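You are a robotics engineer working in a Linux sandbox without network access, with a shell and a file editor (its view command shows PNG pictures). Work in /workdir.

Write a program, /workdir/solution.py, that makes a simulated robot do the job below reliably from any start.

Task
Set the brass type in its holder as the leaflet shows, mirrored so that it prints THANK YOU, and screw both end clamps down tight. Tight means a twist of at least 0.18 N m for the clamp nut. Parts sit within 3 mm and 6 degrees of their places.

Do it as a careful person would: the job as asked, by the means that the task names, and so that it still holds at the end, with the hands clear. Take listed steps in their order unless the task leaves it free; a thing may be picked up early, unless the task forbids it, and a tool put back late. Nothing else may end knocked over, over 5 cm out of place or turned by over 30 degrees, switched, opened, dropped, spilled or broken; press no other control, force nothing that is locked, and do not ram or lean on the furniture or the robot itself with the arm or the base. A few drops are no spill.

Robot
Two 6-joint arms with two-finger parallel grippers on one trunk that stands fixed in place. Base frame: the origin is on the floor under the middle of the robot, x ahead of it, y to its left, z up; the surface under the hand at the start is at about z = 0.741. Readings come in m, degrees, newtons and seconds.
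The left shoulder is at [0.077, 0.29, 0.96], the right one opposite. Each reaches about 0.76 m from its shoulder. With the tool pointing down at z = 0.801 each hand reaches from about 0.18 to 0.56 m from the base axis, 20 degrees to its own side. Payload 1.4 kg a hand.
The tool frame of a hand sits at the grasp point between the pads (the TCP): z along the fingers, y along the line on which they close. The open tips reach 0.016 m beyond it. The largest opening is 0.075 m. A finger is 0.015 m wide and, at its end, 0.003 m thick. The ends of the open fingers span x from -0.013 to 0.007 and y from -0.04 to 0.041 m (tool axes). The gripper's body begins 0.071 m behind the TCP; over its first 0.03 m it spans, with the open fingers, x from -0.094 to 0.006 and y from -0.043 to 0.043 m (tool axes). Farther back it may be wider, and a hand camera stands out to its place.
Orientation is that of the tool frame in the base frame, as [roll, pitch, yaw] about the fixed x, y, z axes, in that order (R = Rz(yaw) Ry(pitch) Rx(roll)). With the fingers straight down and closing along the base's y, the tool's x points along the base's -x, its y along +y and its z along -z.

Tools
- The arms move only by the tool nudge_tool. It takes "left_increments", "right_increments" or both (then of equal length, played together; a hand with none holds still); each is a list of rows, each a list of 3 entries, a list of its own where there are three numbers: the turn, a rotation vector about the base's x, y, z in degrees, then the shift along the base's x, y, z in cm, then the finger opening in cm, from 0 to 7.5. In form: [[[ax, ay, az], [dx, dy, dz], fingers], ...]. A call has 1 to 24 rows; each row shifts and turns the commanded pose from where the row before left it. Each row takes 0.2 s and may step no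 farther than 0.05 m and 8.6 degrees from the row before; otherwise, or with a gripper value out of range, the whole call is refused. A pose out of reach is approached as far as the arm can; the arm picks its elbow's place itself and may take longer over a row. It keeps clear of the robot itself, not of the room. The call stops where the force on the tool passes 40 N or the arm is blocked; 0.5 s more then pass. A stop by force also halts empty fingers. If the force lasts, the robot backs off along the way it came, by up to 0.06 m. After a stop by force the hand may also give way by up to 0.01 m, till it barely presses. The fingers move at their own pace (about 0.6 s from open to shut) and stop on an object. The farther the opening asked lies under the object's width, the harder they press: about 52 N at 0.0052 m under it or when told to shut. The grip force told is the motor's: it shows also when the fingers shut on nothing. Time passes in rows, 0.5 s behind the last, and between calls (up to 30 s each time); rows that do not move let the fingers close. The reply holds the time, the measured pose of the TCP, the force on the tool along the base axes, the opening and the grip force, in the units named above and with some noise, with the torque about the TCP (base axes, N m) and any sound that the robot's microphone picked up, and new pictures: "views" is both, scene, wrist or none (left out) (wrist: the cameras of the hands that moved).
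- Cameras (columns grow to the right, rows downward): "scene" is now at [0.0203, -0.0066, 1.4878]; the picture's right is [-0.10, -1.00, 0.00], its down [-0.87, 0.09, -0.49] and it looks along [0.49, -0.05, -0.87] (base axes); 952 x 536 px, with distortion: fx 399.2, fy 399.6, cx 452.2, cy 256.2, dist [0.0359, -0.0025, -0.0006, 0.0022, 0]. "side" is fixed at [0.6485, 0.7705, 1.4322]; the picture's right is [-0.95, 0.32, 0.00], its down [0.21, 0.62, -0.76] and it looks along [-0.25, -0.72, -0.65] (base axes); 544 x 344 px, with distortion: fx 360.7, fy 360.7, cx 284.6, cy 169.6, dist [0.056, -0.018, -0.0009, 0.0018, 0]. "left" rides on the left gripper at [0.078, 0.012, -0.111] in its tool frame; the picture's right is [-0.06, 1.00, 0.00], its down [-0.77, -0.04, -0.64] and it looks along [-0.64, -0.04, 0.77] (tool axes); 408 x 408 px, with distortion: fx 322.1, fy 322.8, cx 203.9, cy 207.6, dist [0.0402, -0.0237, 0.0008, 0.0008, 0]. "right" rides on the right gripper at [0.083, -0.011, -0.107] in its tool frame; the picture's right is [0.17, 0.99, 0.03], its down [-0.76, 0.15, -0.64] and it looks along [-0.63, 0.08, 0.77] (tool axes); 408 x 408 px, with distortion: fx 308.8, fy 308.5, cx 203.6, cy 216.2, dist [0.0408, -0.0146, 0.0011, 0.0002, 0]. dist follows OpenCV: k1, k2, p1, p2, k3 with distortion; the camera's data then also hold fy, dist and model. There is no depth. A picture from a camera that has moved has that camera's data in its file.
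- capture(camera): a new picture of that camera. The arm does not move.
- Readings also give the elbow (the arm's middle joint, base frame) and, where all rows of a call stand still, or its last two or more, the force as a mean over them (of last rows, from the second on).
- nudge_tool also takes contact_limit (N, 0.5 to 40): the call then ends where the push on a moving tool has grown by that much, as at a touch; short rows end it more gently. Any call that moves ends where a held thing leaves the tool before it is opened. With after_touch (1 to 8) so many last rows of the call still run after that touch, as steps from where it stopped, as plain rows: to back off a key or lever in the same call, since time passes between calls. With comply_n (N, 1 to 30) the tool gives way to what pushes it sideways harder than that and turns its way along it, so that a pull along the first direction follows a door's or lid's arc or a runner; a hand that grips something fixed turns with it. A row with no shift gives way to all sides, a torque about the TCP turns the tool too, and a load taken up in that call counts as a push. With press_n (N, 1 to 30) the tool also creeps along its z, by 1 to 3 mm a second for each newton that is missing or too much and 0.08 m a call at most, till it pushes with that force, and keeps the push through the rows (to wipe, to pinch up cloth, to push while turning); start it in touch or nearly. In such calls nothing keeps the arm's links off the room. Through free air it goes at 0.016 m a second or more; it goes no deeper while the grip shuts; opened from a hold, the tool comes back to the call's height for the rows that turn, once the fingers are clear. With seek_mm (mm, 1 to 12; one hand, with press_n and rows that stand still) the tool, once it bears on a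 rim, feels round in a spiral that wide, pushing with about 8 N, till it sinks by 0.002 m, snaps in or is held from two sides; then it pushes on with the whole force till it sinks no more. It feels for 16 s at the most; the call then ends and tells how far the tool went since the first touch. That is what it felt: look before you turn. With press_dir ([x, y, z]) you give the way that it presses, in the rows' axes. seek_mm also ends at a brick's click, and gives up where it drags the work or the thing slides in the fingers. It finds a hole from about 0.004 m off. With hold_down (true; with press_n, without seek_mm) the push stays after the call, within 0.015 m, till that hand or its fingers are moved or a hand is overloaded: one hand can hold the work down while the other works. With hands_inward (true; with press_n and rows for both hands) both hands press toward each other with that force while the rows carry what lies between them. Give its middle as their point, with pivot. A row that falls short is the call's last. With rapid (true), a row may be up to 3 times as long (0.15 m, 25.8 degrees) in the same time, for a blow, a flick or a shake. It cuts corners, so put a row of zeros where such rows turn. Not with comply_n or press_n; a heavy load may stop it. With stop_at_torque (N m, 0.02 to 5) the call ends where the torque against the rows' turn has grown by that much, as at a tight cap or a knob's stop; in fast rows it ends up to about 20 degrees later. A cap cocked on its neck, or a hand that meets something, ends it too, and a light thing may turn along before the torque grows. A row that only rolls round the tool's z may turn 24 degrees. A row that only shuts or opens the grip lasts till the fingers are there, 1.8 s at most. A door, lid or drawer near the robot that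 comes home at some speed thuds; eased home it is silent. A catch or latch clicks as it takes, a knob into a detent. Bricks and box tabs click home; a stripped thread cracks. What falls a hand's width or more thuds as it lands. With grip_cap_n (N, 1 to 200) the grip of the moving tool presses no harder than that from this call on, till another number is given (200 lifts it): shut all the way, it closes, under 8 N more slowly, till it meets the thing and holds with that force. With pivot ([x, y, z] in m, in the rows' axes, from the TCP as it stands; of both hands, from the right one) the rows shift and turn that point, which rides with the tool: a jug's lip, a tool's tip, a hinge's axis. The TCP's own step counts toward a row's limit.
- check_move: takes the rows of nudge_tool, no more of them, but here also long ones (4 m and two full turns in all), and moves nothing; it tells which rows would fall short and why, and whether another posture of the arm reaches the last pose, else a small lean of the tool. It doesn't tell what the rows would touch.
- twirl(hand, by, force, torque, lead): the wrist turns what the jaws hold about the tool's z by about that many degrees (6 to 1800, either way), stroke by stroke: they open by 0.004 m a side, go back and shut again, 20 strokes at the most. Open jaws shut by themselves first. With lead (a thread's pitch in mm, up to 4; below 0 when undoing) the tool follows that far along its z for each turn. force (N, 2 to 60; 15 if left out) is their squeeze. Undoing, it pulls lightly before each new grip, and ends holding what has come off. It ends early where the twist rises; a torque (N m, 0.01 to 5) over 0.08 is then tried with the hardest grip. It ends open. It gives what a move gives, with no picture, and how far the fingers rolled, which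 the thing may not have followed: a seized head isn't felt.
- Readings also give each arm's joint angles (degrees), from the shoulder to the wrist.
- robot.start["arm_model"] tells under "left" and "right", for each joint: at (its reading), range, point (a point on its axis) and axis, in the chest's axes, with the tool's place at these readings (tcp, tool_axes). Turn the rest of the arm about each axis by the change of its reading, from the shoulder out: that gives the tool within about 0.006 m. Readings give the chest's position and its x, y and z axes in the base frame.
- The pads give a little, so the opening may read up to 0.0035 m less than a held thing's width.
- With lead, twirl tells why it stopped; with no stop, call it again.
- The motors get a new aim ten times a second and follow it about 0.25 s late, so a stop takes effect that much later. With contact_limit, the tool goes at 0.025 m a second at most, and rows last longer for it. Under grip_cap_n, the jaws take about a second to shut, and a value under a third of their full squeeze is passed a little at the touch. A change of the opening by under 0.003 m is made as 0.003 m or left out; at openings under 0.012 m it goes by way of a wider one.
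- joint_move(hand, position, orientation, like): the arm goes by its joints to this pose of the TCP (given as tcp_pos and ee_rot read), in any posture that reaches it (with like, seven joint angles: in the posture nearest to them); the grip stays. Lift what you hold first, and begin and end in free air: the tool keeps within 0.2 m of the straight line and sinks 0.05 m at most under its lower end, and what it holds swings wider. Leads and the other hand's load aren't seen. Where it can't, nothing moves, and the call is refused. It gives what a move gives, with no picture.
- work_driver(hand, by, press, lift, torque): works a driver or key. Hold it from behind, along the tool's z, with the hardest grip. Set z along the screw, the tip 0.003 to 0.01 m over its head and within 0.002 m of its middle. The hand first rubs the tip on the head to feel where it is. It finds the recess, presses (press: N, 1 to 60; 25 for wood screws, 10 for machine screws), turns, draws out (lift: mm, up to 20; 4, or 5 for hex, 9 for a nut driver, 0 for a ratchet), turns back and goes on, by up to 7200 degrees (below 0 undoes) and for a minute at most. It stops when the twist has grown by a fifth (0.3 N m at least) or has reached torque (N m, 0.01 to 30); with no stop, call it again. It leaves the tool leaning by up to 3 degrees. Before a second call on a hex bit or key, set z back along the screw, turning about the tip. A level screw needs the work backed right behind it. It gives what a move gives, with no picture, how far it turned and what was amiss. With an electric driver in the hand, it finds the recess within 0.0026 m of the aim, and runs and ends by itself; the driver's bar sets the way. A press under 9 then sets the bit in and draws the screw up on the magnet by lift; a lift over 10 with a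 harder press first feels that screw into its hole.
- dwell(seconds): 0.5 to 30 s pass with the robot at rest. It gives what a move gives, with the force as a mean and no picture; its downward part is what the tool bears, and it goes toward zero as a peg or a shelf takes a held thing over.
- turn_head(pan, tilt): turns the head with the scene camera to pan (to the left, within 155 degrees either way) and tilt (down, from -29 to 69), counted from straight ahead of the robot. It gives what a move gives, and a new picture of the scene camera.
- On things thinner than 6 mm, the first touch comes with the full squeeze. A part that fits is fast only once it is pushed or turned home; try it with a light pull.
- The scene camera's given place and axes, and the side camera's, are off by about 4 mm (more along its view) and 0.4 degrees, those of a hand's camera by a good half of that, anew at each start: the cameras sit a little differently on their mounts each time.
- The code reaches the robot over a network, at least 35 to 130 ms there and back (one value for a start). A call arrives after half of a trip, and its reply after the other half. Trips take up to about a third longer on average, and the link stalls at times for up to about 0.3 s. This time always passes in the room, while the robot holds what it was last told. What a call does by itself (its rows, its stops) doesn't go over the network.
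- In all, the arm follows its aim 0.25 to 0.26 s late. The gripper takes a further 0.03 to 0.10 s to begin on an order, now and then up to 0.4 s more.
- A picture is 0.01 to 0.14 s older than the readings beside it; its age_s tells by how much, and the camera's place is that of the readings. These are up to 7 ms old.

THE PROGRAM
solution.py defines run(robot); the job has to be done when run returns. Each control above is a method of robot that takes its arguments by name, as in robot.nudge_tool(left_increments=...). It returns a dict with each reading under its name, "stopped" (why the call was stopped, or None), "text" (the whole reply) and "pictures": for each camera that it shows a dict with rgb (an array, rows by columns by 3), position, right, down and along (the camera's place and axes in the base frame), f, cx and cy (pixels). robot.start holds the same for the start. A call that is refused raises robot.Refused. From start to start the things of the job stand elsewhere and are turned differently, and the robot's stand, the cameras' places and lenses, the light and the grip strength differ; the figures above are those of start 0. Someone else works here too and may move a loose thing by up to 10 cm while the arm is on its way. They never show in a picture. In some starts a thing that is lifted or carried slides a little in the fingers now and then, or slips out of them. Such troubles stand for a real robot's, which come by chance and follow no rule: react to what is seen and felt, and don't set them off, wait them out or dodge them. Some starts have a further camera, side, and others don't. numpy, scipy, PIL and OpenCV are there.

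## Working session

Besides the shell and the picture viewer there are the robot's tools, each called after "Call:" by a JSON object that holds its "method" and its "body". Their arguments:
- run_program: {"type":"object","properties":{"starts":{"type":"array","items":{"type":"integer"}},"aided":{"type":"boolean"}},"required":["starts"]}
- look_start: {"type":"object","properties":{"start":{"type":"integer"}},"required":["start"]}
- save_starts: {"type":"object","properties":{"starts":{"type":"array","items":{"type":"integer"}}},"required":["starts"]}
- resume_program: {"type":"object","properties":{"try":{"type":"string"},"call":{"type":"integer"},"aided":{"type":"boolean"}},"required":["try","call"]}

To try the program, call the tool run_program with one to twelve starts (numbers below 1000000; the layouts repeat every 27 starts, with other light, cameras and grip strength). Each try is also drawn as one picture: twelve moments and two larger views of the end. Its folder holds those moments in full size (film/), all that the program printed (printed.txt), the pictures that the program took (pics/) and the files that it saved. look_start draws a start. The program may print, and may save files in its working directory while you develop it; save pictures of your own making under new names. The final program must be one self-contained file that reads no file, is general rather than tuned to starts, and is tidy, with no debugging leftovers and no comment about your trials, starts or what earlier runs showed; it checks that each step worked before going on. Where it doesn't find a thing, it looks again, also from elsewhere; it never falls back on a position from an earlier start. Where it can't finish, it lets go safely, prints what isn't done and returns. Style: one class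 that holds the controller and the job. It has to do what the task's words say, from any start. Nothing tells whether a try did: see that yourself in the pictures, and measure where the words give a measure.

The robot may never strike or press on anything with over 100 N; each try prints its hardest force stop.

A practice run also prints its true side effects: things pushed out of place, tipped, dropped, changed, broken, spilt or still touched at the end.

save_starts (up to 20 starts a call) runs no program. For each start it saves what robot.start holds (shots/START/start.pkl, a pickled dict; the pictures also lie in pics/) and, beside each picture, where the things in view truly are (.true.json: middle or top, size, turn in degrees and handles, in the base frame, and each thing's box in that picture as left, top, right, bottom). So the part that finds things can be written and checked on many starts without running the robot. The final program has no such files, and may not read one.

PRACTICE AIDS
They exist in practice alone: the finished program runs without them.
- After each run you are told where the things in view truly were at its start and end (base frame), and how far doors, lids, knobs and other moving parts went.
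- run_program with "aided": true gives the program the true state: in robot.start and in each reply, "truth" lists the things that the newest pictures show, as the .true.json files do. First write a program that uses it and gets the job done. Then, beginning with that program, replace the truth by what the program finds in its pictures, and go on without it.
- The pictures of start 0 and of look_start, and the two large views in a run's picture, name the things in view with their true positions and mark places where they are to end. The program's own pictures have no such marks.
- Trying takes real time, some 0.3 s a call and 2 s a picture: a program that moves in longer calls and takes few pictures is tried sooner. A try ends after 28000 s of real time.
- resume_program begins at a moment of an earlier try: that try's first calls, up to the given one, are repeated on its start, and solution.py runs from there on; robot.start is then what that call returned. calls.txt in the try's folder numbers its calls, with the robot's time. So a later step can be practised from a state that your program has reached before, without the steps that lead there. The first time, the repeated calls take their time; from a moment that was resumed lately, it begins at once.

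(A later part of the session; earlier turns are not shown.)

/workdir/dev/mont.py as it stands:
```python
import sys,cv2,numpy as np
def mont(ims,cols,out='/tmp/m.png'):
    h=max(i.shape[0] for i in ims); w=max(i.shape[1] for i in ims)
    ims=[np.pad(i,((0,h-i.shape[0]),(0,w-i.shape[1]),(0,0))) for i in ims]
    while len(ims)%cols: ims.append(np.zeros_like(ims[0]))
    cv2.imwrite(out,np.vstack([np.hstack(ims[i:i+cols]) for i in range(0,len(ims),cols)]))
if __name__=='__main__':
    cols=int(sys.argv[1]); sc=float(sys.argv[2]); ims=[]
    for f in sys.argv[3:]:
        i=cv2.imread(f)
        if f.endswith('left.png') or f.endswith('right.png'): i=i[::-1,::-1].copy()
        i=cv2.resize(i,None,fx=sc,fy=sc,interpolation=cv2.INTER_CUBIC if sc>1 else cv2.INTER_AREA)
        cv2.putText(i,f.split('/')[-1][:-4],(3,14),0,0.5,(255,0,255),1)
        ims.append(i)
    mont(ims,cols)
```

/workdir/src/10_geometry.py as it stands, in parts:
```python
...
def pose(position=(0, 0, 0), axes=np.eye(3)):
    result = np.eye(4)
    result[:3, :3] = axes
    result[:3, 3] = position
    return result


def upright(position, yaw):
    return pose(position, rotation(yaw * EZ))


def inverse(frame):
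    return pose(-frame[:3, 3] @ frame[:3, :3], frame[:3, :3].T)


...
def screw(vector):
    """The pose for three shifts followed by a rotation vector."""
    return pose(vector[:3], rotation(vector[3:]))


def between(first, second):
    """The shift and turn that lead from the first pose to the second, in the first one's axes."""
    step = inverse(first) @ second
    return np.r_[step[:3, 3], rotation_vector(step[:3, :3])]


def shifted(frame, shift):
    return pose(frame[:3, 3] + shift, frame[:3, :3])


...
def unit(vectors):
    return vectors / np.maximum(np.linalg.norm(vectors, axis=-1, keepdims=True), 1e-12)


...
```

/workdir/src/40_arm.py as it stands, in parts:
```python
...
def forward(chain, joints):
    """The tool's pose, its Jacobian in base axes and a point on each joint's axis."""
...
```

```bash
cd /workdir && cat dev/core.py dev/exp_head.py dev/exp_arm.py dev/t_armfit.py dev/t_meas.py; nproc; free -g
```

```text
import glob as _g
for _f in sorted(_g.glob('/workdir/src/[1-4]*.py')): exec(compile(open(_f).read(),_f,'exec'))
import pickle,json,glob,time,sys
from mont import mont
np.set_printoptions(precision=4,suppress=True,linewidth=170)
def loadrun(run):
    L=pickle.load(open(f'/workdir/runs/{run}/log.pkl','rb'))
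    F={c:sorted(glob.glob(f'/workdir/runs/{run}/pics/*_{c}.png'),key=lambda f:int(f.split('/')[-1].split('_')[0])) for c in ('left','right','scene','side')}
    k={c:0 for c in F}
    for e in L:
        for c,p in e['r']['pictures'].items():
            p['file']=F[c][k[c]]; k[c]+=1
    return L
def pic(p): return dict(p,rgb=cv2.imread(p['file'])[:,:,::-1].copy())
def read_pose(r,h): return pose(r[h+'_tcp_pos'],Rotation.from_euler('xyz',r[h+'_ee_rot'],degrees=True).as_matrix())
def tname(t):
    n=t['name']; return 'nut' if 'nut' in n else 'clamp' if 'clamp' in n else 'heart' if 'heart' in n else n.split()[1].upper() if 'letter' in n else None
def tpose(t,z):
    P=upright([*t['centre'][:2],z],t['yaw']*DEG)
    return P@pose((CLAMP_NOSE-CLAMP_TAIL)/2*EX) if tname(t)=='clamp' else P
def draw(view,fits,sc=2,crop=None,size=None):
    i=cv2.resize(view.image[:,:,::-1].clip(0,255).astype(np.uint8),None,fx=sc,fy=sc,interpolation=cv2.INTER_CUBIC)
    for f in fits:
        if not f.count: continue
        e=f.debug[0]; px=project(view,apply(f.pose,e[:,:3])); w=f.debug[4]
        for u,k in zip(px,w): cv2.circle(i,tuple(np.round(((u+.5)*sc-.5)*16).astype(int)),14,(255,0,255) if k>.4 else (255,255,0),-1,cv2.LINE_AA,4)
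    if crop is not None:
        u=((crop[:2]+.5)*sc).astype(int); r=int(crop[2]*sc); i=np.pad(i,((400,400),(400,400),(0,0)))[u[1]+400-r:u[1]+400+r,u[0]+400-r:u[0]+400+r]
    if size: i=cv2.resize(i,(size,size),interpolation=cv2.INTER_AREA)
    return i[::-1,::-1].copy()
import numpy as np, pickle
from scipy.spatial.transform import Rotation as Rot
def rpy(R): return Rot.from_matrix(R).as_euler('xyz',degrees=True).tolist()
DOWN=np.diag([-1.,1,-1])
def ori(yaw,pitch=0,roll=0): return Rot.from_euler('z',yaw,degrees=True).as_matrix()@Rot.from_euler('y',-pitch,degrees=True).as_matrix()@Rot.from_euler('x',roll,degrees=True).as_matrix()@DOWN
class X:
    def __init__(s,robot):
        s.r=robot; s.log=[]; s.cmd={}; s.w={'left':7.5,'right':7.5}; s.n=0
        s.rec('start',{},robot.start)
    def rec(s,name,kw,r,tag=None):
        d={k:v for k,v in r.items() if k!='pictures'}
        d['pictures']={c:{k:v for k,v in p.items() if k!='rgb'} for c,p in r['pictures'].items()}
        s.log.append(dict(n=s.n,name=name,kw=kw,r=d,cmd={h:(p.copy(),R.copy()) for h,(p,R) in s.cmd.items()},tag=tag))
    def call(s,name,tag=None,**kw):
        s.n+=1
        r=getattr(s.r,name)(**kw); s.rec(name,kw,r,tag); return r
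    def jm(s,h,p,R,tag=None):
        old=s.cmd.get(h); s.cmd[h]=(np.array(p,float),R)
        try: return s.call('joint_move',tag,hand=h,position=list(map(float,p)),orientation=rpy(R))
        except s.r.Refused as e:
            s.cmd[h]=old; print('refused',h,p); return None
    def go(s,h,p,R=None,w=None,step=.03,still=0,tag=None,**kw):
        p0,R0=s.cmd[h]; p=np.array(p,float); R=R0 if R is None else R
        if w is not None: s.w[h]=w
        rv=Rot.from_matrix(R@R0.T).as_rotvec(degrees=True); d=p-p0
        n=max(1,int(np.ceil(max(np.linalg.norm(d)/step,np.linalg.norm(rv)/8))))
        rows=[[(rv/n).tolist(),(d*100/n).tolist(),s.w[h]]]*n+[[[0,0,0],[0,0,0],s.w[h]]]*still
        s.cmd[h]=(p,R)
        while len(rows)>24:
            s.call('nudge_tool','via',**{h+'_increments':rows[:24]}); rows=rows[24:]
        return s.call('nudge_tool',tag,**{h+'_increments':rows},**kw)
    def save(s): pickle.dump(s.log,open('log.pkl','wb'))
def rot(v): return Rot.from_rotvec(v).as_matrix()
def logR(R): return Rot.from_matrix(R).as_rotvec()
class Arm:
    def __init__(s,m,chest=(0,0,.96)):
        k=[0,1,3,4,5,6]
        s.at=np.radians(np.array(m['at'])[k]); s.pt=np.array(m['point'])[k]+chest; s.ax=np.array(m['axis'])[k]; s.ax/=np.linalg.norm(s.ax,axis=1)[:,None]
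        s.lim=np.radians(np.array(m['range'])[k]); s.p=np.array(m['tcp'])+chest; s.R=Rot.from_matrix(np.array(m['tool_axes']).T).as_matrix()
    def fk(s,q,jac=False):
        R=np.eye(3); t=np.zeros(3); A=[];P=[]
        for i in range(6):
            A.append(R@s.ax[i]); P.append(R@s.pt[i]+t)
            Ri=rot(s.ax[i]*(q[i]-s.at[i])); t=t+R@(s.pt[i]-Ri@s.pt[i]); R=R@Ri
        p=R@s.p+t
        if jac: return p,R@s.R,np.vstack([np.cross(A,p-np.array(P)).T,np.array(A).T])
        return p,R@s.R
    def ik(s,p,R,q):
        q=np.array(q,float)
        for _ in range(30):
            p0,R0,J=s.fk(q,True); e=np.r_[p-p0,logR(R@R0.T)]
            if np.abs(e).max()<1e-7: break
            q+=np.linalg.solve(J.T@J+1e-6*np.eye(6),J.T@e)
        return q
def pose(r,h): return np.array(r[h+'_tcp_pos']),Rot.from_euler('xyz',r[h+'_ee_rot'],degrees=True).as_matrix()
def joints(r,h): return np.radians(np.array(r[h+'_joint angles'])[[0,1,3,4,5,6]])

def feas(A,p,R,h):
    sg=1 if h=='left' else -1
    az=np.arctan2(p[1]-.3*sg,p[0]-.06); yaw=np.arctan2(-R[1,0],-R[0,0]); d=(yaw-az+np.pi)%(2*np.pi)-np.pi
    q=A.ik(p,R,[-sg*az,.8,1.3,1.0,1.57,sg*d]); p1,R1=A.fk(q)
    ok=np.linalg.norm(p1-p)<2e-4 and np.linalg.norm(logR(R1@R.T))<2e-3 and (q>A.lim[:,0]+.03).all() and (q<A.lim[:,1]-.03).all() and q[2]>np.radians(28)
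    return q if ok else None
def glide(x,A,h,p,R,**kw):
    p0,R0=x.cmd[h]; q0=A.ik(p0,R0,joints(x.log[-1]['r'],h)); q1=feas(A,p,R,h)
    for n in range(1,80):
        P=[A.fk(q0+(q1-q0)*k/n) for k in range(n+1)]
        rows=[[np.degrees(logR(b[1]@a[1].T)).tolist(),((b[0]-a[0])*100).tolist(),x.w[h]] for a,b in zip(P,P[1:])]
        if all(np.linalg.norm(r[0])<8 and np.linalg.norm(r[1])<4 for r in rows): break
    rows+=[[[0,0,0],[0,0,0],x.w[h]]]; x.cmd[h]=(np.array(p),R)
    while len(rows)>24:
        x.call('nudge_tool','via',**{h+'_increments':rows[:24]}); rows=rows[24:]
    return x.call('nudge_tool',kw.pop('tag',None),**{h+'_increments':rows},**kw)
from core import *
from scipy.optimize import least_squares
D=[d for d in pickle.load(open('meas.pkl','rb')) if d['M']]
def whit(f,n):
    fl=np.diag([.0004,.0004,.0004,.012,.012,.012] if n!='holder' else [.0003,.0003,.0003,.002,.002,.002])**2
    I=f.information.copy()
    if n!='holder':
        ray=unit(inverse(f.pose)[:3,3]); fl[:3,:3]+=np.outer(ray,ray)*(.006*f.pose[2,3])**2
    if n=='nut': fl[5,5]=1e4
    I=I@np.linalg.inv(np.eye(6)+fl@I); w,V=np.linalg.eigh((I+I.T)/2); return (V*np.sqrt(w.clip(0))).T
for d in D: d['W']=[whit(f,n) for n,P,f in d['M']]; d['load']=gravity_load(d['chain'],d['q'])
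PLAY=np.array([.15,.15,.15,.2,.3,.25])*DEG
for mode in ('offset','flex','flex+tool'):
  print('=====',mode); tot=0;PL=[];RES={}
  for s in (0,2,12,19):
    S=[d for d in D if d['s']==s]; sig=np.r_[np.tile(np.r_[[3*DEG]*6,np.array([0,.1,.1,.5,.5,0])*DEG*(mode!='offset')+1e-9,[.003 if 'tool' in mode else 1e-7]*3,[.002]*3],2),[.02,.02,.0004,.05]]
    x=np.zeros(len(sig)); pl=np.zeros((len(S),6))
    def res(d,x,p):
        a=x[:18] if d['h']=='left' else x[18:36]; cam=forward(d['chain'],d['q']+a[:6]+a[6:12]*d['load']+p)[0]@screw(a[12:])@inverse(d['mount'])
        return np.concatenate([W@between(f.pose,inverse(cam)@(P if n!='holder' else P@upright(x[36:39],x[39]))) for (n,P,f),W in zip(d['M'],d['W'])])
    for it in range(5):
        A=np.diag(1/sig**2); b=-x/sig**2; keep=[]; chi=0
        for d,p in zip(S,pl):
            r=res(d,x,p); Jx=np.zeros((len(r),len(x)))
            for k in list(range(18) if d['h']=='left' else range(18,36))+[36,37,38,39]: Jx[:,k]=(res(d,x+1e-6*np.eye(len(x))[k],p)-r)/1e-6
            Jp=Jx[:,:6] if d['h']=='left' else Jx[:,18:24]
            w=np.repeat(1/(1+(r.reshape(-1,6)**2).sum(1)/(30 if it>1 else 1e5)),6); chi+=(30*np.log1p((r.reshape(-1,6)**2).sum(1)/30)).sum()+((p/PLAY)**2).sum()
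            Hp=np.linalg.inv(Jp.T*w@Jp+np.diag(1/PLAY**2)); C=Jx.T*w@Jp; bp=-Jp.T@(w*r)-p/PLAY**2
            A+=Jx.T*w@Jx-C@Hp@C.T; b+=-Jx.T@(w*r)-C@Hp@bp; keep.append((Hp,C,bp))
        dx=np.linalg.solve(A,b); x+=dx
        for p,(Hp,C,bp) in zip(pl,keep): p+=Hp@(bp-C.T@dx)
    print(s,'chi',round(chi),'n',sum(len(d['M']) for d in S)*6,'holder',x[36:]*1e3)
    for a in (x[:18],x[18:36]): print('   off',(a[:6]/DEG).round(2),'flex',(a[7:11]/DEG).round(3),'tool',(a[12:15]*1e3).round(1),'play',(pl.std(0)/DEG).round(2))
    for d,p in zip(S,pl):
        a=x[:18] if d['h']=='left' else x[18:36]; d['cam']=forward(d['chain'],d['q']+a[:6]+a[6:12]*d['load']+p)[0]@screw(a[12:])@inverse(d['mount']); d['play']=p; d['dH']=upright(x[36:39],x[39])
        for n,P,f in d['M']:
            if n!='holder': RES.setdefault(n,[]).append(np.linalg.norm(f.pose[:3,3])/np.linalg.norm((inverse(d['cam'])@P)[:3,3])-1)
  print({k:(round(np.median(v)*100,2).item(),round(np.std(v)*100,2).item()) for k,v in RES.items()})
  if mode=='flex': pickle.dump(D,open('meas2.pkl','wb'))
print(np.mean([d['load'] for d in D],0),np.std([d['load'] for d in D],0))
from core import *
SH={n:type_shape(n) for n in ROW}; SH['clamp']=clamp_shape(); SH['nut']=nut_shape(); HS=holder_shape()
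HOLD={0:(.443,.012,-1.2),2:(.479,-.034,-1.1),12:(.549,.021,-6.8),19:(.5,.16,.7)}
D=[]
for s,runs in ((0,('005','006')),(2,('005','006')),(12,('006',)),(19,('006',))):
  for run in runs:
    L=loadrun(f'{run}_start{s}'); mount={}; T=[t for e in L[:4] for t in e['r']['truth'] if tname(t)]; T=list({tuple(t['centre']):t for t in T}.values())
    z=np.mean([[t['centre'][2]-t['size'][2]/2,t['foot_top_z'][0],t['foot_top_z'][1]-t['size'][2]] for t in T])
    if s==0 and run=='006': T=[t for t in T if tname(t)!='heart']
    H=upright([*HOLD[s][:2],z+PLATE_THICKNESS],(HOLD[s][2]-90)*DEG)
    CH={h:make_chain(L[0]['r']['arm_model'][h],pose(L[0]['r']['chest position'])) for h in ('left','right')}
    for e in L[1:]:
        for h,p in e['r']['pictures'].items():
            if h=='scene' or e['tag']=='finger': continue
            v=make_view(pic(p)); tool=inverse(v.pose)@read_pose(e['r'],h)
            if h not in mount: mount[h]=fit_shape(v,finger_shape(e['r'][h+'_width']),tool,np.diag([.002,.002,.003,.002,.002,.002])**2,reaches=(12,8,5,3,2,2)).pose
            v.blockers=hand_solids(mount[h],e['r'][h+'_width']); cam=v.pose@tool@inverse(mount[h]); M=[]
            for t in T:
                n=tname(t); P=tpose(t,z); G=inverse(cam)@P
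                if G[2,3]>.26 or in_sight(v,apply(G,SH[n].box)).sum()<7: continue
                if n=='nut': sc,G=match_nut(v,G,.026)
                elif n=='clamp':
                    sc,G=match_clamp(v,G@pose(-(CLAMP_NOSE-CLAMP_TAIL)/2*EX),.026); C=[G@upright([0,0,0],a)@pose((CLAMP_NOSE-CLAMP_TAIL)/2*EX) for a in (0,np.pi)]; G=min(C,key=lambda c:abs(between(P,cam@c)[5]))
                else: sc,G=match_type(v,G,.026,[n],np.arange(-1,2)*5*DEG)[n]
                if sc<.65: continue
                f=fit_shape(v,SH[n],G,np.diag([.003,.003,.005,.05,.05,.1])**2)
                if f.share>.75: M.append((n,P,f))
            G=inverse(cam)@H
            if in_sight(v,apply(G,HS.edges[:,:3])).sum()>90:
                g=Record(**vars(v)); g.image=np.dstack([greenness(v.image).clip(-.6,.5)*150]*3); o=Record(edges=HS.edges[HS.edges[:,2]==0].copy(),solids=HS.solids); o.edges[:,6]=0
                f=fit_shape(g,o,G,np.diag([.012,.012,.008,.05,.05,.05])**2,reaches=(40,30,20,14,9,6))
                f=fit_shape(v,HS,f.pose,np.diag([.005,.005,.005,.03,.03,.03])**2)
                if f.share>.7 and f.count>80: M.append(('holder',H,f))
            q=solve_joints(CH[h],v.pose@tool,np.array(e['r'][h+'_joint angles'])[MOVING_JOINTS]*DEG)
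            D.append(dict(s=s,run=run,h=h,q=q,chain=CH[h],mount=mount[h],M=M,file=p['file'],p=p,w=e['r'][h+'_width'],qc=solve_joints(CH[h],pose(*e['cmd'][h]),q)))
pickle.dump(D,open('meas.pkl','wb')); print(len(D),sum(len(d['M']) for d in D),sum(m[0]=='holder' for d in D for m in d['M']))
2
               total        used        free      shared  buff/cache   available
Mem:               3           0           3           0           0           3
Swap:              0           0           0
```

View /workdir/start0/pics/000_scene.png

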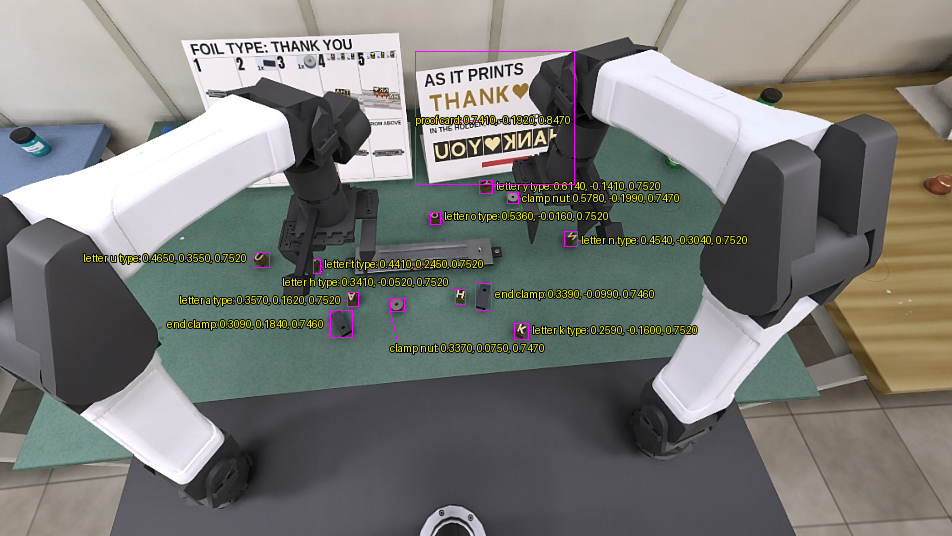

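```bash
cd /workdir && cat solution.py | tail -40; cat dev/t_play.py dev/mont.py; ls runs runs/006_start0; python3 - <<'E'
import pickle
s=pickle.load(open('/workdir/shots/0/start.pkl','rb'))
print(s.keys())
print(s['text'])
import pprint; pprint.pprint(s['arm_model'],width=200)
E
```

```text
        return q
def pose(r,h): return np.array(r[h+'_tcp_pos']),Rot.from_euler('xyz',r[h+'_ee_rot'],degrees=True).as_matrix()
def joints(r,h): return np.radians(np.array(r[h+'_joint angles'])[[0,1,3,4,5,6]])

def feas(A,p,R,h):
    sg=1 if h=='left' else -1
    az=np.arctan2(p[1]-.3*sg,p[0]-.06); yaw=np.arctan2(-R[1,0],-R[0,0]); d=(yaw-az+np.pi)%(2*np.pi)-np.pi
    q=A.ik(p,R,[-sg*az,.8,1.3,1.0,1.57,sg*d]); p1,R1=A.fk(q)
    ok=np.linalg.norm(p1-p)<2e-4 and np.linalg.norm(logR(R1@R.T))<2e-3 and (q>A.lim[:,0]+.03).all() and (q<A.lim[:,1]-.03).all() and q[2]>np.radians(28)
    return q if ok else None
def glide(x,A,h,p,R,**kw):
    p0,R0=x.cmd[h]; q0=A.ik(p0,R0,joints(x.log[-1]['r'],h)); q1=feas(A,p,R,h)
    for n in range(1,80):
        P=[A.fk(q0+(q1-q0)*k/n) for k in range(n+1)]
        rows=[[np.degrees(logR(b[1]@a[1].T)).tolist(),((b[0]-a[0])*100).tolist(),x.w[h]] for a,b in zip(P,P[1:])]
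        if all(np.linalg.norm(r[0])<8 and np.linalg.norm(r[1])<4 for r in rows): break
    rows+=[[[0,0,0],[0,0,0],x.w[h]]]; x.cmd[h]=(np.array(p),R)
    while len(rows)>24:
        x.call('nudge_tool','via',**{h+'_increments':rows[:24]}); rows=rows[24:]
    return x.call('nudge_tool',kw.pop('tag',None),**{h+'_increments':rows},**kw)
def run(robot):
    x=X(robot); A={h:Arm(robot.start['arm_model'][h]) for h in ('left','right')}
    x.jm('right',[0.25,-0.45,1.0],ori(-20)); x.jm('left',[0.25,0.45,1.0],ori(20))
    T=[t for t in x.call('turn_head',pan=0,tilt=58)['truth'] if t['size'][0]<.1]
    rng=np.random.default_rng(int(T[0]['centre'][0]*1000)); z=T[0]['foot_top_z'][0]
    mid=np.mean([t['centre'] for t in T],0)
    for h,sg in (('left',1),('right',-1)):
        for yaw,pit in ((-80,15),(-30,10),(20,10)):
            p=np.array([.45,.06*sg,z+.11]); R=ori(sg*yaw,pit)
            if feas(A[h],p,R,h) is not None: glide(x,A[h],h,p,R,views='wrist',tag='holder')
        for t in sorted([t for t in T if t['centre'][1]*sg>-.02],key=lambda t:np.arctan2(t['centre'][1]*sg-.3,t['centre'][0])):
            c=np.array(t['centre']); az=np.degrees(np.arctan2(c[1]-.3*sg,c[0]-.06)); done=0
            for k in range(60):
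                R=ori(az+rng.uniform(-60,60),rng.uniform(0,5+k*.8)); d=(.075,.055)[done]
                p=c-R@np.array([rng.uniform(-.005,.035),rng.uniform(-.01,.01),d])
                if p[2]<z+.055 or feas(A[h],p,R,h) is None or (p+R@[.08,0,-.11])[2]<z+.07 or (p+R@[-.1,0,-.07])[0]>mid[0]+.19: continue
                glide(x,A[h],h,p,R,views='wrist',tag=t); done+=1
                if done==2: break
        glide(x,A[h],h,np.array([0.25,sg*0.45,.95]),ori(sg*20))
    x.save()
from core import *
D=pickle.load(open('meas2.pkl','rb'))
for s in (0,2,12,19):
  for h in ('left','right'):
    S=[d for d in D if d['s']==s and d['h']==h and d['qc'] is not None]
    P=np.array([d['play'] for d in S])/DEG; E=np.array([d['qc']-d['q'] for d in S])/DEG; G=np.array([d['load'] for d in S]); o=''
    for j in (0,1,2,3,4,5):
        A=np.c_[np.ones(len(S)),np.clip(E[:,j]/.3,-1,1),np.tanh(G[:,j]/.03) if j in (3,4) else 0*G[:,j]]; c=np.linalg.lstsq(A,P[:,j],rcond=None)[0]
        o+=f' |J{j+1} {P[:,j].std():.2f}>{(P[:,j]-A@c).std():.2f} d{c[1]:+.2f}'+(f' g{c[2]:+.2f}' if j in (3,4) else '')
    print(s,h[0],len(S),o)
S=[d for d in D if d['s']==12 and d['h']=='left']
for d in S: print([m[0] for m in d['M']],(d['play']/DEG).round(2),((d['qc']-d['q'])/DEG).round(1),d['load'][3:5].round(2),[(between(f.pose,inverse(d['cam'])@P)[3:]/DEG).round(1) for n,P,f in d['M'] if n!='holder'][:1])
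import sys,cv2,numpy as np
def mont(ims,cols,out='/tmp/m.png'):
    h=max(i.shape[0] for i in ims); w=max(i.shape[1] for i in ims)
    ims=[np.pad(i,((0,h-i.shape[0]),(0,w-i.shape[1]),(0,0))) for i in ims]
    while len(ims)%cols: ims.append(np.zeros_like(ims[0]))
    cv2.imwrite(out,np.vstack([np.hstack(ims[i:i+cols]) for i in range(0,len(ims),cols)]))
if __name__=='__main__':
    cols=int(sys.argv[1]); sc=float(sys.argv[2]); ims=[]
    for f in sys.argv[3:]:
        i=cv2.imread(f)
        if f.endswith('left.png') or f.endswith('right.png'): i=i[::-1,::-1].copy()
        i=cv2.resize(i,None,fx=sc,fy=sc,interpolation=cv2.INTER_CUBIC if sc>1 else cv2.INTER_AREA)
        cv2.putText(i,f.split('/')[-1][:-4],(3,14),0,0.5,(255,0,255),1)
        ims.append(i)
    mont(ims,cols)
runs:
002_start1
004_start0
005_start0
005_start2
006_start0
006_start12
006_start19
006_start2

runs/006_start0:
calls.txt
film
film.png
log.pkl
pics
printed.txt
solution.py
dict_keys(['stopped', 'text', 't', 'left_tcp_pos', 'left_ee_rot', 'left_force', 'left_wrist_torque', 'left_width', 'left_finger_force', 'left_joint angles', 'left_elbow', 'right_tcp_pos', 'right_ee_rot', 'right_force', 'right_wrist_torque', 'right_width', 'right_finger_force', 'right_joint angles', 'right_elbow', 'chest position', 'chest axes', 'head pan, tilt', 'pictures', 'arm_model'])
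t: 0.0
left_tcp_pos: [0.3063, 0.1303, 0.9661]
left_ee_rot: [-179.3, 0.0, 179.9]
left_force: [-0.3, -1.1, 0.2]
left_wrist_torque: [-0.03, 0.01, -0.03]
left_width: 0.075
left_finger_force: 0.1
left_joint angles: [30.0, 13.8, 0.0, 92.3, 73.6, 89.4, 29.9]
left_elbow: [0.132, 0.2581, 1.2159]
right_tcp_pos: [0.3416, -0.1971, 0.9651]
right_ee_rot: [179.4, -0.1, -179.9]
right_force: [0.4, -0.7, 0.1]
right_wrist_torque: [-0.01, -0.04, 0.03]
right_width: 0.075
right_finger_force: 0.0
right_joint angles: [17.3, 15.1, 0.0, 90.8, 73.9, 89.4, 17.2]
right_elbow: [0.1448, -0.274, 1.2151]
chest position: [-0.0001, -0.0001, 0.96]
chest axes: [[1.0, -0.0001, 0.0], [0.0001, 1.0, 0.0], [0.0, 0.0, 1.0]]
head pan, tilt: [-5.7, 60.6]
{'left': {'at': [30.04, 13.79, 0.0, 92.29, 73.56, 89.42, 29.94],
          'axis': [[0.0, 0.0, -1.0], [0.5006, 0.8657, 0.0], [0.0, 0.0, 0.0], [0.5006, 0.8657, 0.0], [0.5006, 0.8657, 0.0], [0.8657, -0.5006, 0.0062], [-0.0003, 0.0119, 0.9999]],
          'point': [[0.06, 0.3, -0.0409], [0.0773, 0.29, 0.0], [0.0773, 0.29, 0.0], [0.1318, 0.2585, 0.2564], [0.3499, 0.1323, 0.2462], [0.3846, 0.1123, 0.1724], [0.3504, 0.1317, 0.1369]],
          'range': [[-148.0, 173.0], [-88.0, 118.0], [0.0, 0.0], [2.0, 175.0], [-88.0, 88.0], [2.0, 178.0], [-118.0, 118.0]],
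          'slides': [False, False, False, False, False, False, False],
          'tcp': [0.3064, 0.1302, 0.0059],
          'tool_axes': [[-1.0, 0.0017, -0.0004], [0.0017, 0.9999, -0.0119], [0.0003, -0.0119, -0.9999]]},
 'right': {'at': [17.29, 15.13, 0.0, 90.82, 73.93, 89.43, 17.22],
           'axis': [[0.0, 0.0, 1.0], [-0.2972, 0.9548, 0.0], [0.0, 0.0, 0.0], [-0.2972, 0.9548, 0.0], [-0.2972, 0.9548, 0.0], [-0.9548, -0.2972, -0.0022], [-0.0009, 0.0102, -0.9999]],
           'point': [[0.06, -0.3, -0.0409], [0.0791, -0.294, 0.0], [0.0791, -0.294, 0.0], [0.1449, -0.2736, 0.2548], [0.3856, -0.1986, 0.2452], [0.4234, -0.1869, 0.1713], [0.3857, -0.1983, 0.1359]],
           'range': [[-148.0, 173.0], [-88.0, 118.0], [0.0, 0.0], [2.0, 175.0], [-88.0, 88.0], [2.0, 178.0], [-118.0, 118.0]],
           'slides': [False, False, False, False, False, False, False],
           'tcp': [0.3416, -0.197, 0.005],
           'tool_axes': [[-1.0, -0.0013, 0.0009], [-0.0012, 0.9999, 0.0102], [-0.0009, 0.0102, -0.9999]]}}
```

```bash
cd /workdir/dev && cat > t_armfit2.py <<'E'
from core import *
D=[d for d in pickle.load(open('meas.pkl','rb')) if d['M']]
def whit(f,n):
    fl=np.diag([.0004,.0004,.0004,.012,.012,.012] if n!='holder' else [.0003,.0003,.0003,.002,.002,.002])**2
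    I=f.information.copy()
    if n!='holder':
        ray=unit(inverse(f.pose)[:3,3]); fl[:3,:3]+=np.outer(ray,ray)*(.006*f.pose[2,3])**2
    if n=='nut': fl[5,5]=1e4
    I=I@np.linalg.inv(np.eye(6)+fl@I); w,V=np.linalg.eigh((I+I.T)/2); return (V*np.sqrt(w.clip(0))).T
for d in D: d['W']=[whit(f,n) for n,P,f in d['M']]
PLAY=np.array([.15,.1,.1,.15,.3,.15])*DEG
N=36
def camof(d,a,p):
    ch=d['chain']; B=pose(ch.points[0]); 
    c=Record(**vars(ch)); c.points=ch.points.copy(); c.axes=ch.axes.copy()
    if np.any(a[18:]):
        # link length scale and axis tilts
        up=ch.points[2]-ch.points[1]; fo=ch.points[3]-ch.points[2]
        c.points[2:]+=a[18]*up; c.points[3:]+=a[19]*fo; c.tool=shifted(ch.tool,a[18]*up+a[19]*fo)
        for k,j in enumerate((1,2,3,4,5)):
            u=unit(np.cross(ch.axes[j],[.3,.2,1.] if j<5 else [1.,0,0])); w=np.cross(ch.axes[j],u)
            c.axes[j]=unit(ch.axes[j]+a[20+2*k]*u+a[21+2*k]*w)
    return B@screw(a[6:12])@inverse(B)@forward(c,d['q']+a[:6]+p)[0]@screw(a[12:18])@inverse(d['mount'])
for mode in sys.argv[1:]:
  print('=====',mode)
  for s in (0,2,12,19):
    S=[d for d in D if d['s']==s]; e=1e-9
    one=np.r_[[3*DEG]*6,[.003 if 'shift' in mode else e]*3,[1*DEG if 'tilt' in mode else e]*2,e,[.001 if 'tool' in mode else e]*3,[.002]*3,[.01 if 'len' in mode else e]*2,[1*DEG if 'axes' in mode else e]*10,[e]*6]
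    sig=np.r_[one,one,[.02,.02,.0004,.05]]
    x=np.zeros(len(sig)); pl=np.zeros((len(S),6))
    def res(d,x,p):
        a=x[:N] if d['h']=='left' else x[N:2*N]; cam=camof(d,a,p)
        return np.concatenate([W@between(f.pose,inverse(cam)@(P if n!='holder' else P@upright(x[-4:-1],x[-1]))) for (n,P,f),W in zip(d['M'],d['W'])])
    for it in range(5):
        A=np.diag(1/sig**2); b=-x/sig**2; keep=[]; chi=0
        for d,p in zip(S,pl):
            r=res(d,x,p); Jx=np.zeros((len(r),len(x)))
            for k in list(range(N) if d['h']=='left' else range(N,2*N))+list(range(2*N,2*N+4)):
                if sig[k]>1e-8: Jx[:,k]=(res(d,x+1e-6*np.eye(len(x))[k],p)-r)/1e-6
            Jp=Jx[:,:6] if d['h']=='left' else Jx[:,N:N+6]
            w=np.repeat(1/(1+(r.reshape(-1,6)**2).sum(1)/(30 if it>1 else 1e5)),6); chi+=(30*np.log1p((r.reshape(-1,6)**2).sum(1)/30)).sum()+((p/PLAY)**2).sum()
            Hp=np.linalg.inv(Jp.T*w@Jp+np.diag(1/PLAY**2)); C=Jx.T*w@Jp; bp=-Jp.T@(w*r)-p/PLAY**2
            A+=Jx.T*w@Jx-C@Hp@C.T; b+=-Jx.T@(w*r)-C@Hp@bp; keep.append((Hp,C,bp))
        dx=np.linalg.solve(A*np.outer(sig,sig),b*sig)*sig; x+=dx
        for p,(Hp,C,bp) in zip(pl,keep): p+=Hp@(bp-C.T@dx)
    print(s,'chi',round(chi),'n',sum(len(d['M']) for d in S)*6,'play',(pl.std(0)/DEG).round(2))
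    for a in (x[:N],x[N:2*N]): print('   off',(a[:6]/DEG).round(2),'base',(a[6:9]*1e3).round(1),(a[9:11]/DEG).round(2),'len',(a[18:20]*100).round(2),'ax',(a[20:30]/DEG).round(1) if 'axes' in mode else '')
E
time python3 t_armfit2.py none tilt tilt+shift len axes
```

```text
===== none
0 chi 1319 n 864 play [0.2  0.08 0.08 0.12 0.35 0.07]
   off [-0.17  1.57 -2.01  2.12  0.82 -3.07] base [0. 0. 0.] [0. 0.] len [0. 0.] ax 
   off [-1.23  0.86 -0.69  1.57 -1.65 -2.57] base [0. 0. 0.] [0. 0.] len [0. 0.] ax 
2 chi 1341 n 1260 play [0.19 0.08 0.07 0.11 0.33 0.07]
   off [ 0.44 -0.79  1.49 -1.75  0.63 -1.31] base [0. 0. 0.] [0. 0.] len [0. 0.] ax 
   off [-0.24  1.23 -1.59  1.93  0.58 -0.85] base [0. 0. 0.] [0. 0.] len [0. 0.] ax 
12 chi 1012 n 360 play [0.37 0.16 0.13 0.16 0.64 0.06]
   off [ 0.05  2.96 -5.07  5.32  1.73  0.12] base [0. 0. 0.] [0. 0.] len [0. 0.] ax 
   off [ 0.91 -2.6   4.58 -5.1   1.28 -1.89] base [0. 0. 0.] [0. 0.] len [0. 0.] ax 
19 chi 853 n 300 play [0.3  0.09 0.08 0.13 0.52 0.06]
   off [-0.45  2.84 -4.51  5.41 -0.1   0.42] base [0. 0. 0.] [0. 0.] len [0. 0.] ax 
   off [ 0.07  1.35 -1.95  2.28  1.4   0.72] base [0. 0. 0.] [0. 0.] len [0. 0.] ax 
===== tilt
0 chi 1169 n 864 play [0.17 0.06 0.07 0.11 0.26 0.05]
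   off [-0.34  3.65 -2.26  2.08 -0.33 -3.24] base [0. 0. 0.] [ 0.14 -2.28] len [0. 0.] ax 
   off [-1.38  1.95 -0.94  1.65 -2.66 -2.7 ] base [0. 0. 0.] [-0.46 -1.33] len [0. 0.] ax 
2 chi 1216 n 1260 play [0.15 0.06 0.06 0.12 0.19 0.06]
   off [ 0.35 -0.36  1.39 -1.71  0.13 -1.34] base [0. 0. 0.] [ 0.24 -0.59] len [0. 0.] ax 
   off [-0.36  3.53 -2.17  2.13 -0.16 -0.97] base [0. 0. 0.] [ 0.22 -2.08] len [0. 0.] ax 
12 chi 908 n 360 play [0.31 0.16 0.13 0.16 0.46 0.05]
   off [-0.14  6.36 -5.57  5.23  0.99 -0.01] base [0. 0. 0.] [-0.57 -3.15] len [0. 0.] ax 
   off [ 0.98 -3.17  4.62 -5.05  1.65 -1.86] base [0. 0. 0.] [0.12 0.65] len [0. 0.] ax 
19 chi 719 n 300 play [0.21 0.07 0.07 0.12 0.28 0.04]
   off [-0.55  6.42 -5.25  5.5  -0.64  0.32] base [0. 0. 0.] [-0.15 -3.24] len [0. 0.] ax 
   off [-0.08  2.14 -2.24  2.45  0.04  0.87] base [0. 0. 0.] [-1.11 -1.25] len [0. 0.] ax 
===== tilt+shift
0 chi 964 n 864 play [0.13 0.05 0.04 0.08 0.16 0.05]
   off [-0.16  2.54 -0.59  1.9  -0.29 -3.05] base [ 6.3 -1.8 -1.2] [ 0.13 -2.24] len [0. 0.] ax 
   off [-0.57  1.72 -0.14  1.75 -2.68 -1.94] base [ 7.  -3.9 -1.7] [-0.17 -1.65] len [0. 0.] ax 
2 chi 993 n 1260 play [0.11 0.06 0.04 0.08 0.13 0.06]
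   off [-0.18 -0.2   0.83 -1.82  0.03 -1.76] base [-4.5 -2.4  1.8] [ 0.51 -0.31] len [0. 0.] ax 
   off [-0.09  2.13 -0.09  1.54 -0.11 -0.78] base [6.8 0.7 1.1] [ 0.1  -1.68] len [0. 0.] ax 
12 chi 616 n 360 play [0.23 0.1  0.07 0.14 0.32 0.04]
   off [ 0.05  3.77 -2.73  4.83  1.11  0.07] base [ 9.2 -1.6 -0.2] [-0.28 -2.13] len [0. 0.] ax 
   off [ 0.23 -0.41  2.3  -5.89  0.96 -2.53] base [-12.6   1.1   7.1] [-0.15 -0.09] len [0. 0.] ax 
19 chi 631 n 300 play [0.16 0.05 0.05 0.13 0.24 0.04]
   off [-0.58  3.69 -3.33  6.18 -0.63  0.27] base [ 8.6 -1.4 -5.5] [-0.12 -2.24] len [0. 0.] ax 
   off [ 0.09  2.07 -2.04  2.62  0.14  0.99] base [ 2.1 -0.7 -0.5] [-0.94 -1.29] len [0. 0.] ax 
===== len
0 chi 1282 n 864 play [0.2  0.08 0.07 0.1  0.36 0.07]
   off [-0.2   1.29 -1.38  2.01  0.79 -3.05] base [0. 0. 0.] [0. 0.] len [0.54 0.69] ax 
   off [-1.25  0.6  -0.21  1.49 -1.66 -2.57] base [0. 0. 0.] [0. 0.] len [0.23 0.59] ax 
2 chi 1283 n 1260 play [0.19 0.07 0.06 0.1  0.34 0.07]
   off [ 0.44 -0.46  0.87 -1.59  0.63 -1.28] base [0. 0. 0.] [0. 0.] len [-0.26 -0.57] ax 
   off [-0.25  0.77 -0.62  1.69  0.55 -0.85] base [0. 0. 0.] [0. 0.] len [0.58 0.86] ax 
12 chi 853 n 360 play [0.36 0.09 0.08 0.13 0.63 0.06]
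   off [ 0.02  2.19 -3.81  5.33  1.64  0.04] base [0. 0. 0.] [0. 0.] len [0.08 1.97] ax 
   off [ 0.92 -1.13  2.79 -5.36  1.27 -1.92] base [0. 0. 0.] [0. 0.] len [ 1.   -3.91] ax 
19 chi 829 n 300 play [0.3  0.07 0.07 0.12 0.53 0.06]
   off [-0.46  2.42 -4.15  5.71 -0.16  0.42] base [0. 0. 0.] [0. 0.] len [-0.81  1.6 ] ax 
   off [ 0.08  0.84 -1.42  2.51  1.43  0.74] base [0. 0. 0.] [0. 0.] len [-0.67  1.63] ax 
===== axes
0 chi 1245 n 864 play [0.18 0.08 0.08 0.12 0.33 0.06]
   off [-0.32  1.63 -2.13  2.29  0.3  -2.74] base [0. 0. 0.] [0. 0.] len [0. 0.] ax [ 0.2  0.2 -0.7 -0.  -0.9 -0.5 -0.3 -0.1  0.   0.3]
   off [-1.6   0.92 -0.81  1.67 -1.66 -2.42] base [0. 0. 0.] [0. 0.] len [0. 0.] ax [-0.5  0.2 -0.1  0.9 -0.3  1.4  0.  -0.3  0.1 -0.1]
2 chi 1282 n 1260 play [0.17 0.08 0.07 0.12 0.28 0.07]
   off [ 0.8  -0.75  1.42 -1.64  0.35 -0.97] base [0. 0. 0.] [0. 0.] len [0. 0.] ax [-0.3 -0.5 -0.6 -0.  -0.6  0.2 -0.  -0.2  0.2  0.2]
   off [-1.13  1.32 -1.71  2.06  0.75 -0.54] base [0. 0. 0.] [0. 0.] len [0. 0.] ax [-0.2 -1.4  0.7 -0.3 -0.   1.   0.4 -0.9  0.1 -0.2]
12 chi 809 n 360 play [0.27 0.15 0.12 0.15 0.51 0.05]
   off [-0.78  3.12 -5.34  5.37  2.02 -0.12] base [0. 0. 0.] [0. 0.] len [0. 0.] ax [-0.1  1.3 -0.8  0.1  2.3  0.2 -0.2 -0.7 -0.4  0.2]
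   off [ 2.57 -2.51  4.47 -5.02  2.26 -2.67] base [0. 0. 0.] [0. 0.] len [0. 0.] ax [ 2.5  1.1 -0.6  0.1 -1.8 -1.3 -0.7  0.   0.1 -0.7]
19 chi 716 n 300 play [0.21 0.08 0.07 0.13 0.37 0.05]
   off [-2.13  2.87 -4.52  5.15 -0.18  0.1 ] base [0. 0. 0.] [0. 0.] len [0. 0.] ax [ 0.6  2.3 -0.   0.2  2.  -0.9 -1.5 -0.6 -0.9  1.3]
   off [-0.14  1.44 -2.16  2.38  0.56  0.82] base [0. 0. 0.] [0. 0.] len [0. 0.] ax [-0.1  0.4  0.5  0.5  0.1  0.6 -0.2 -0.6  0.2 -0.8]
real	0m31.954s
user	0m32.054s
sys	0m0.052s
```

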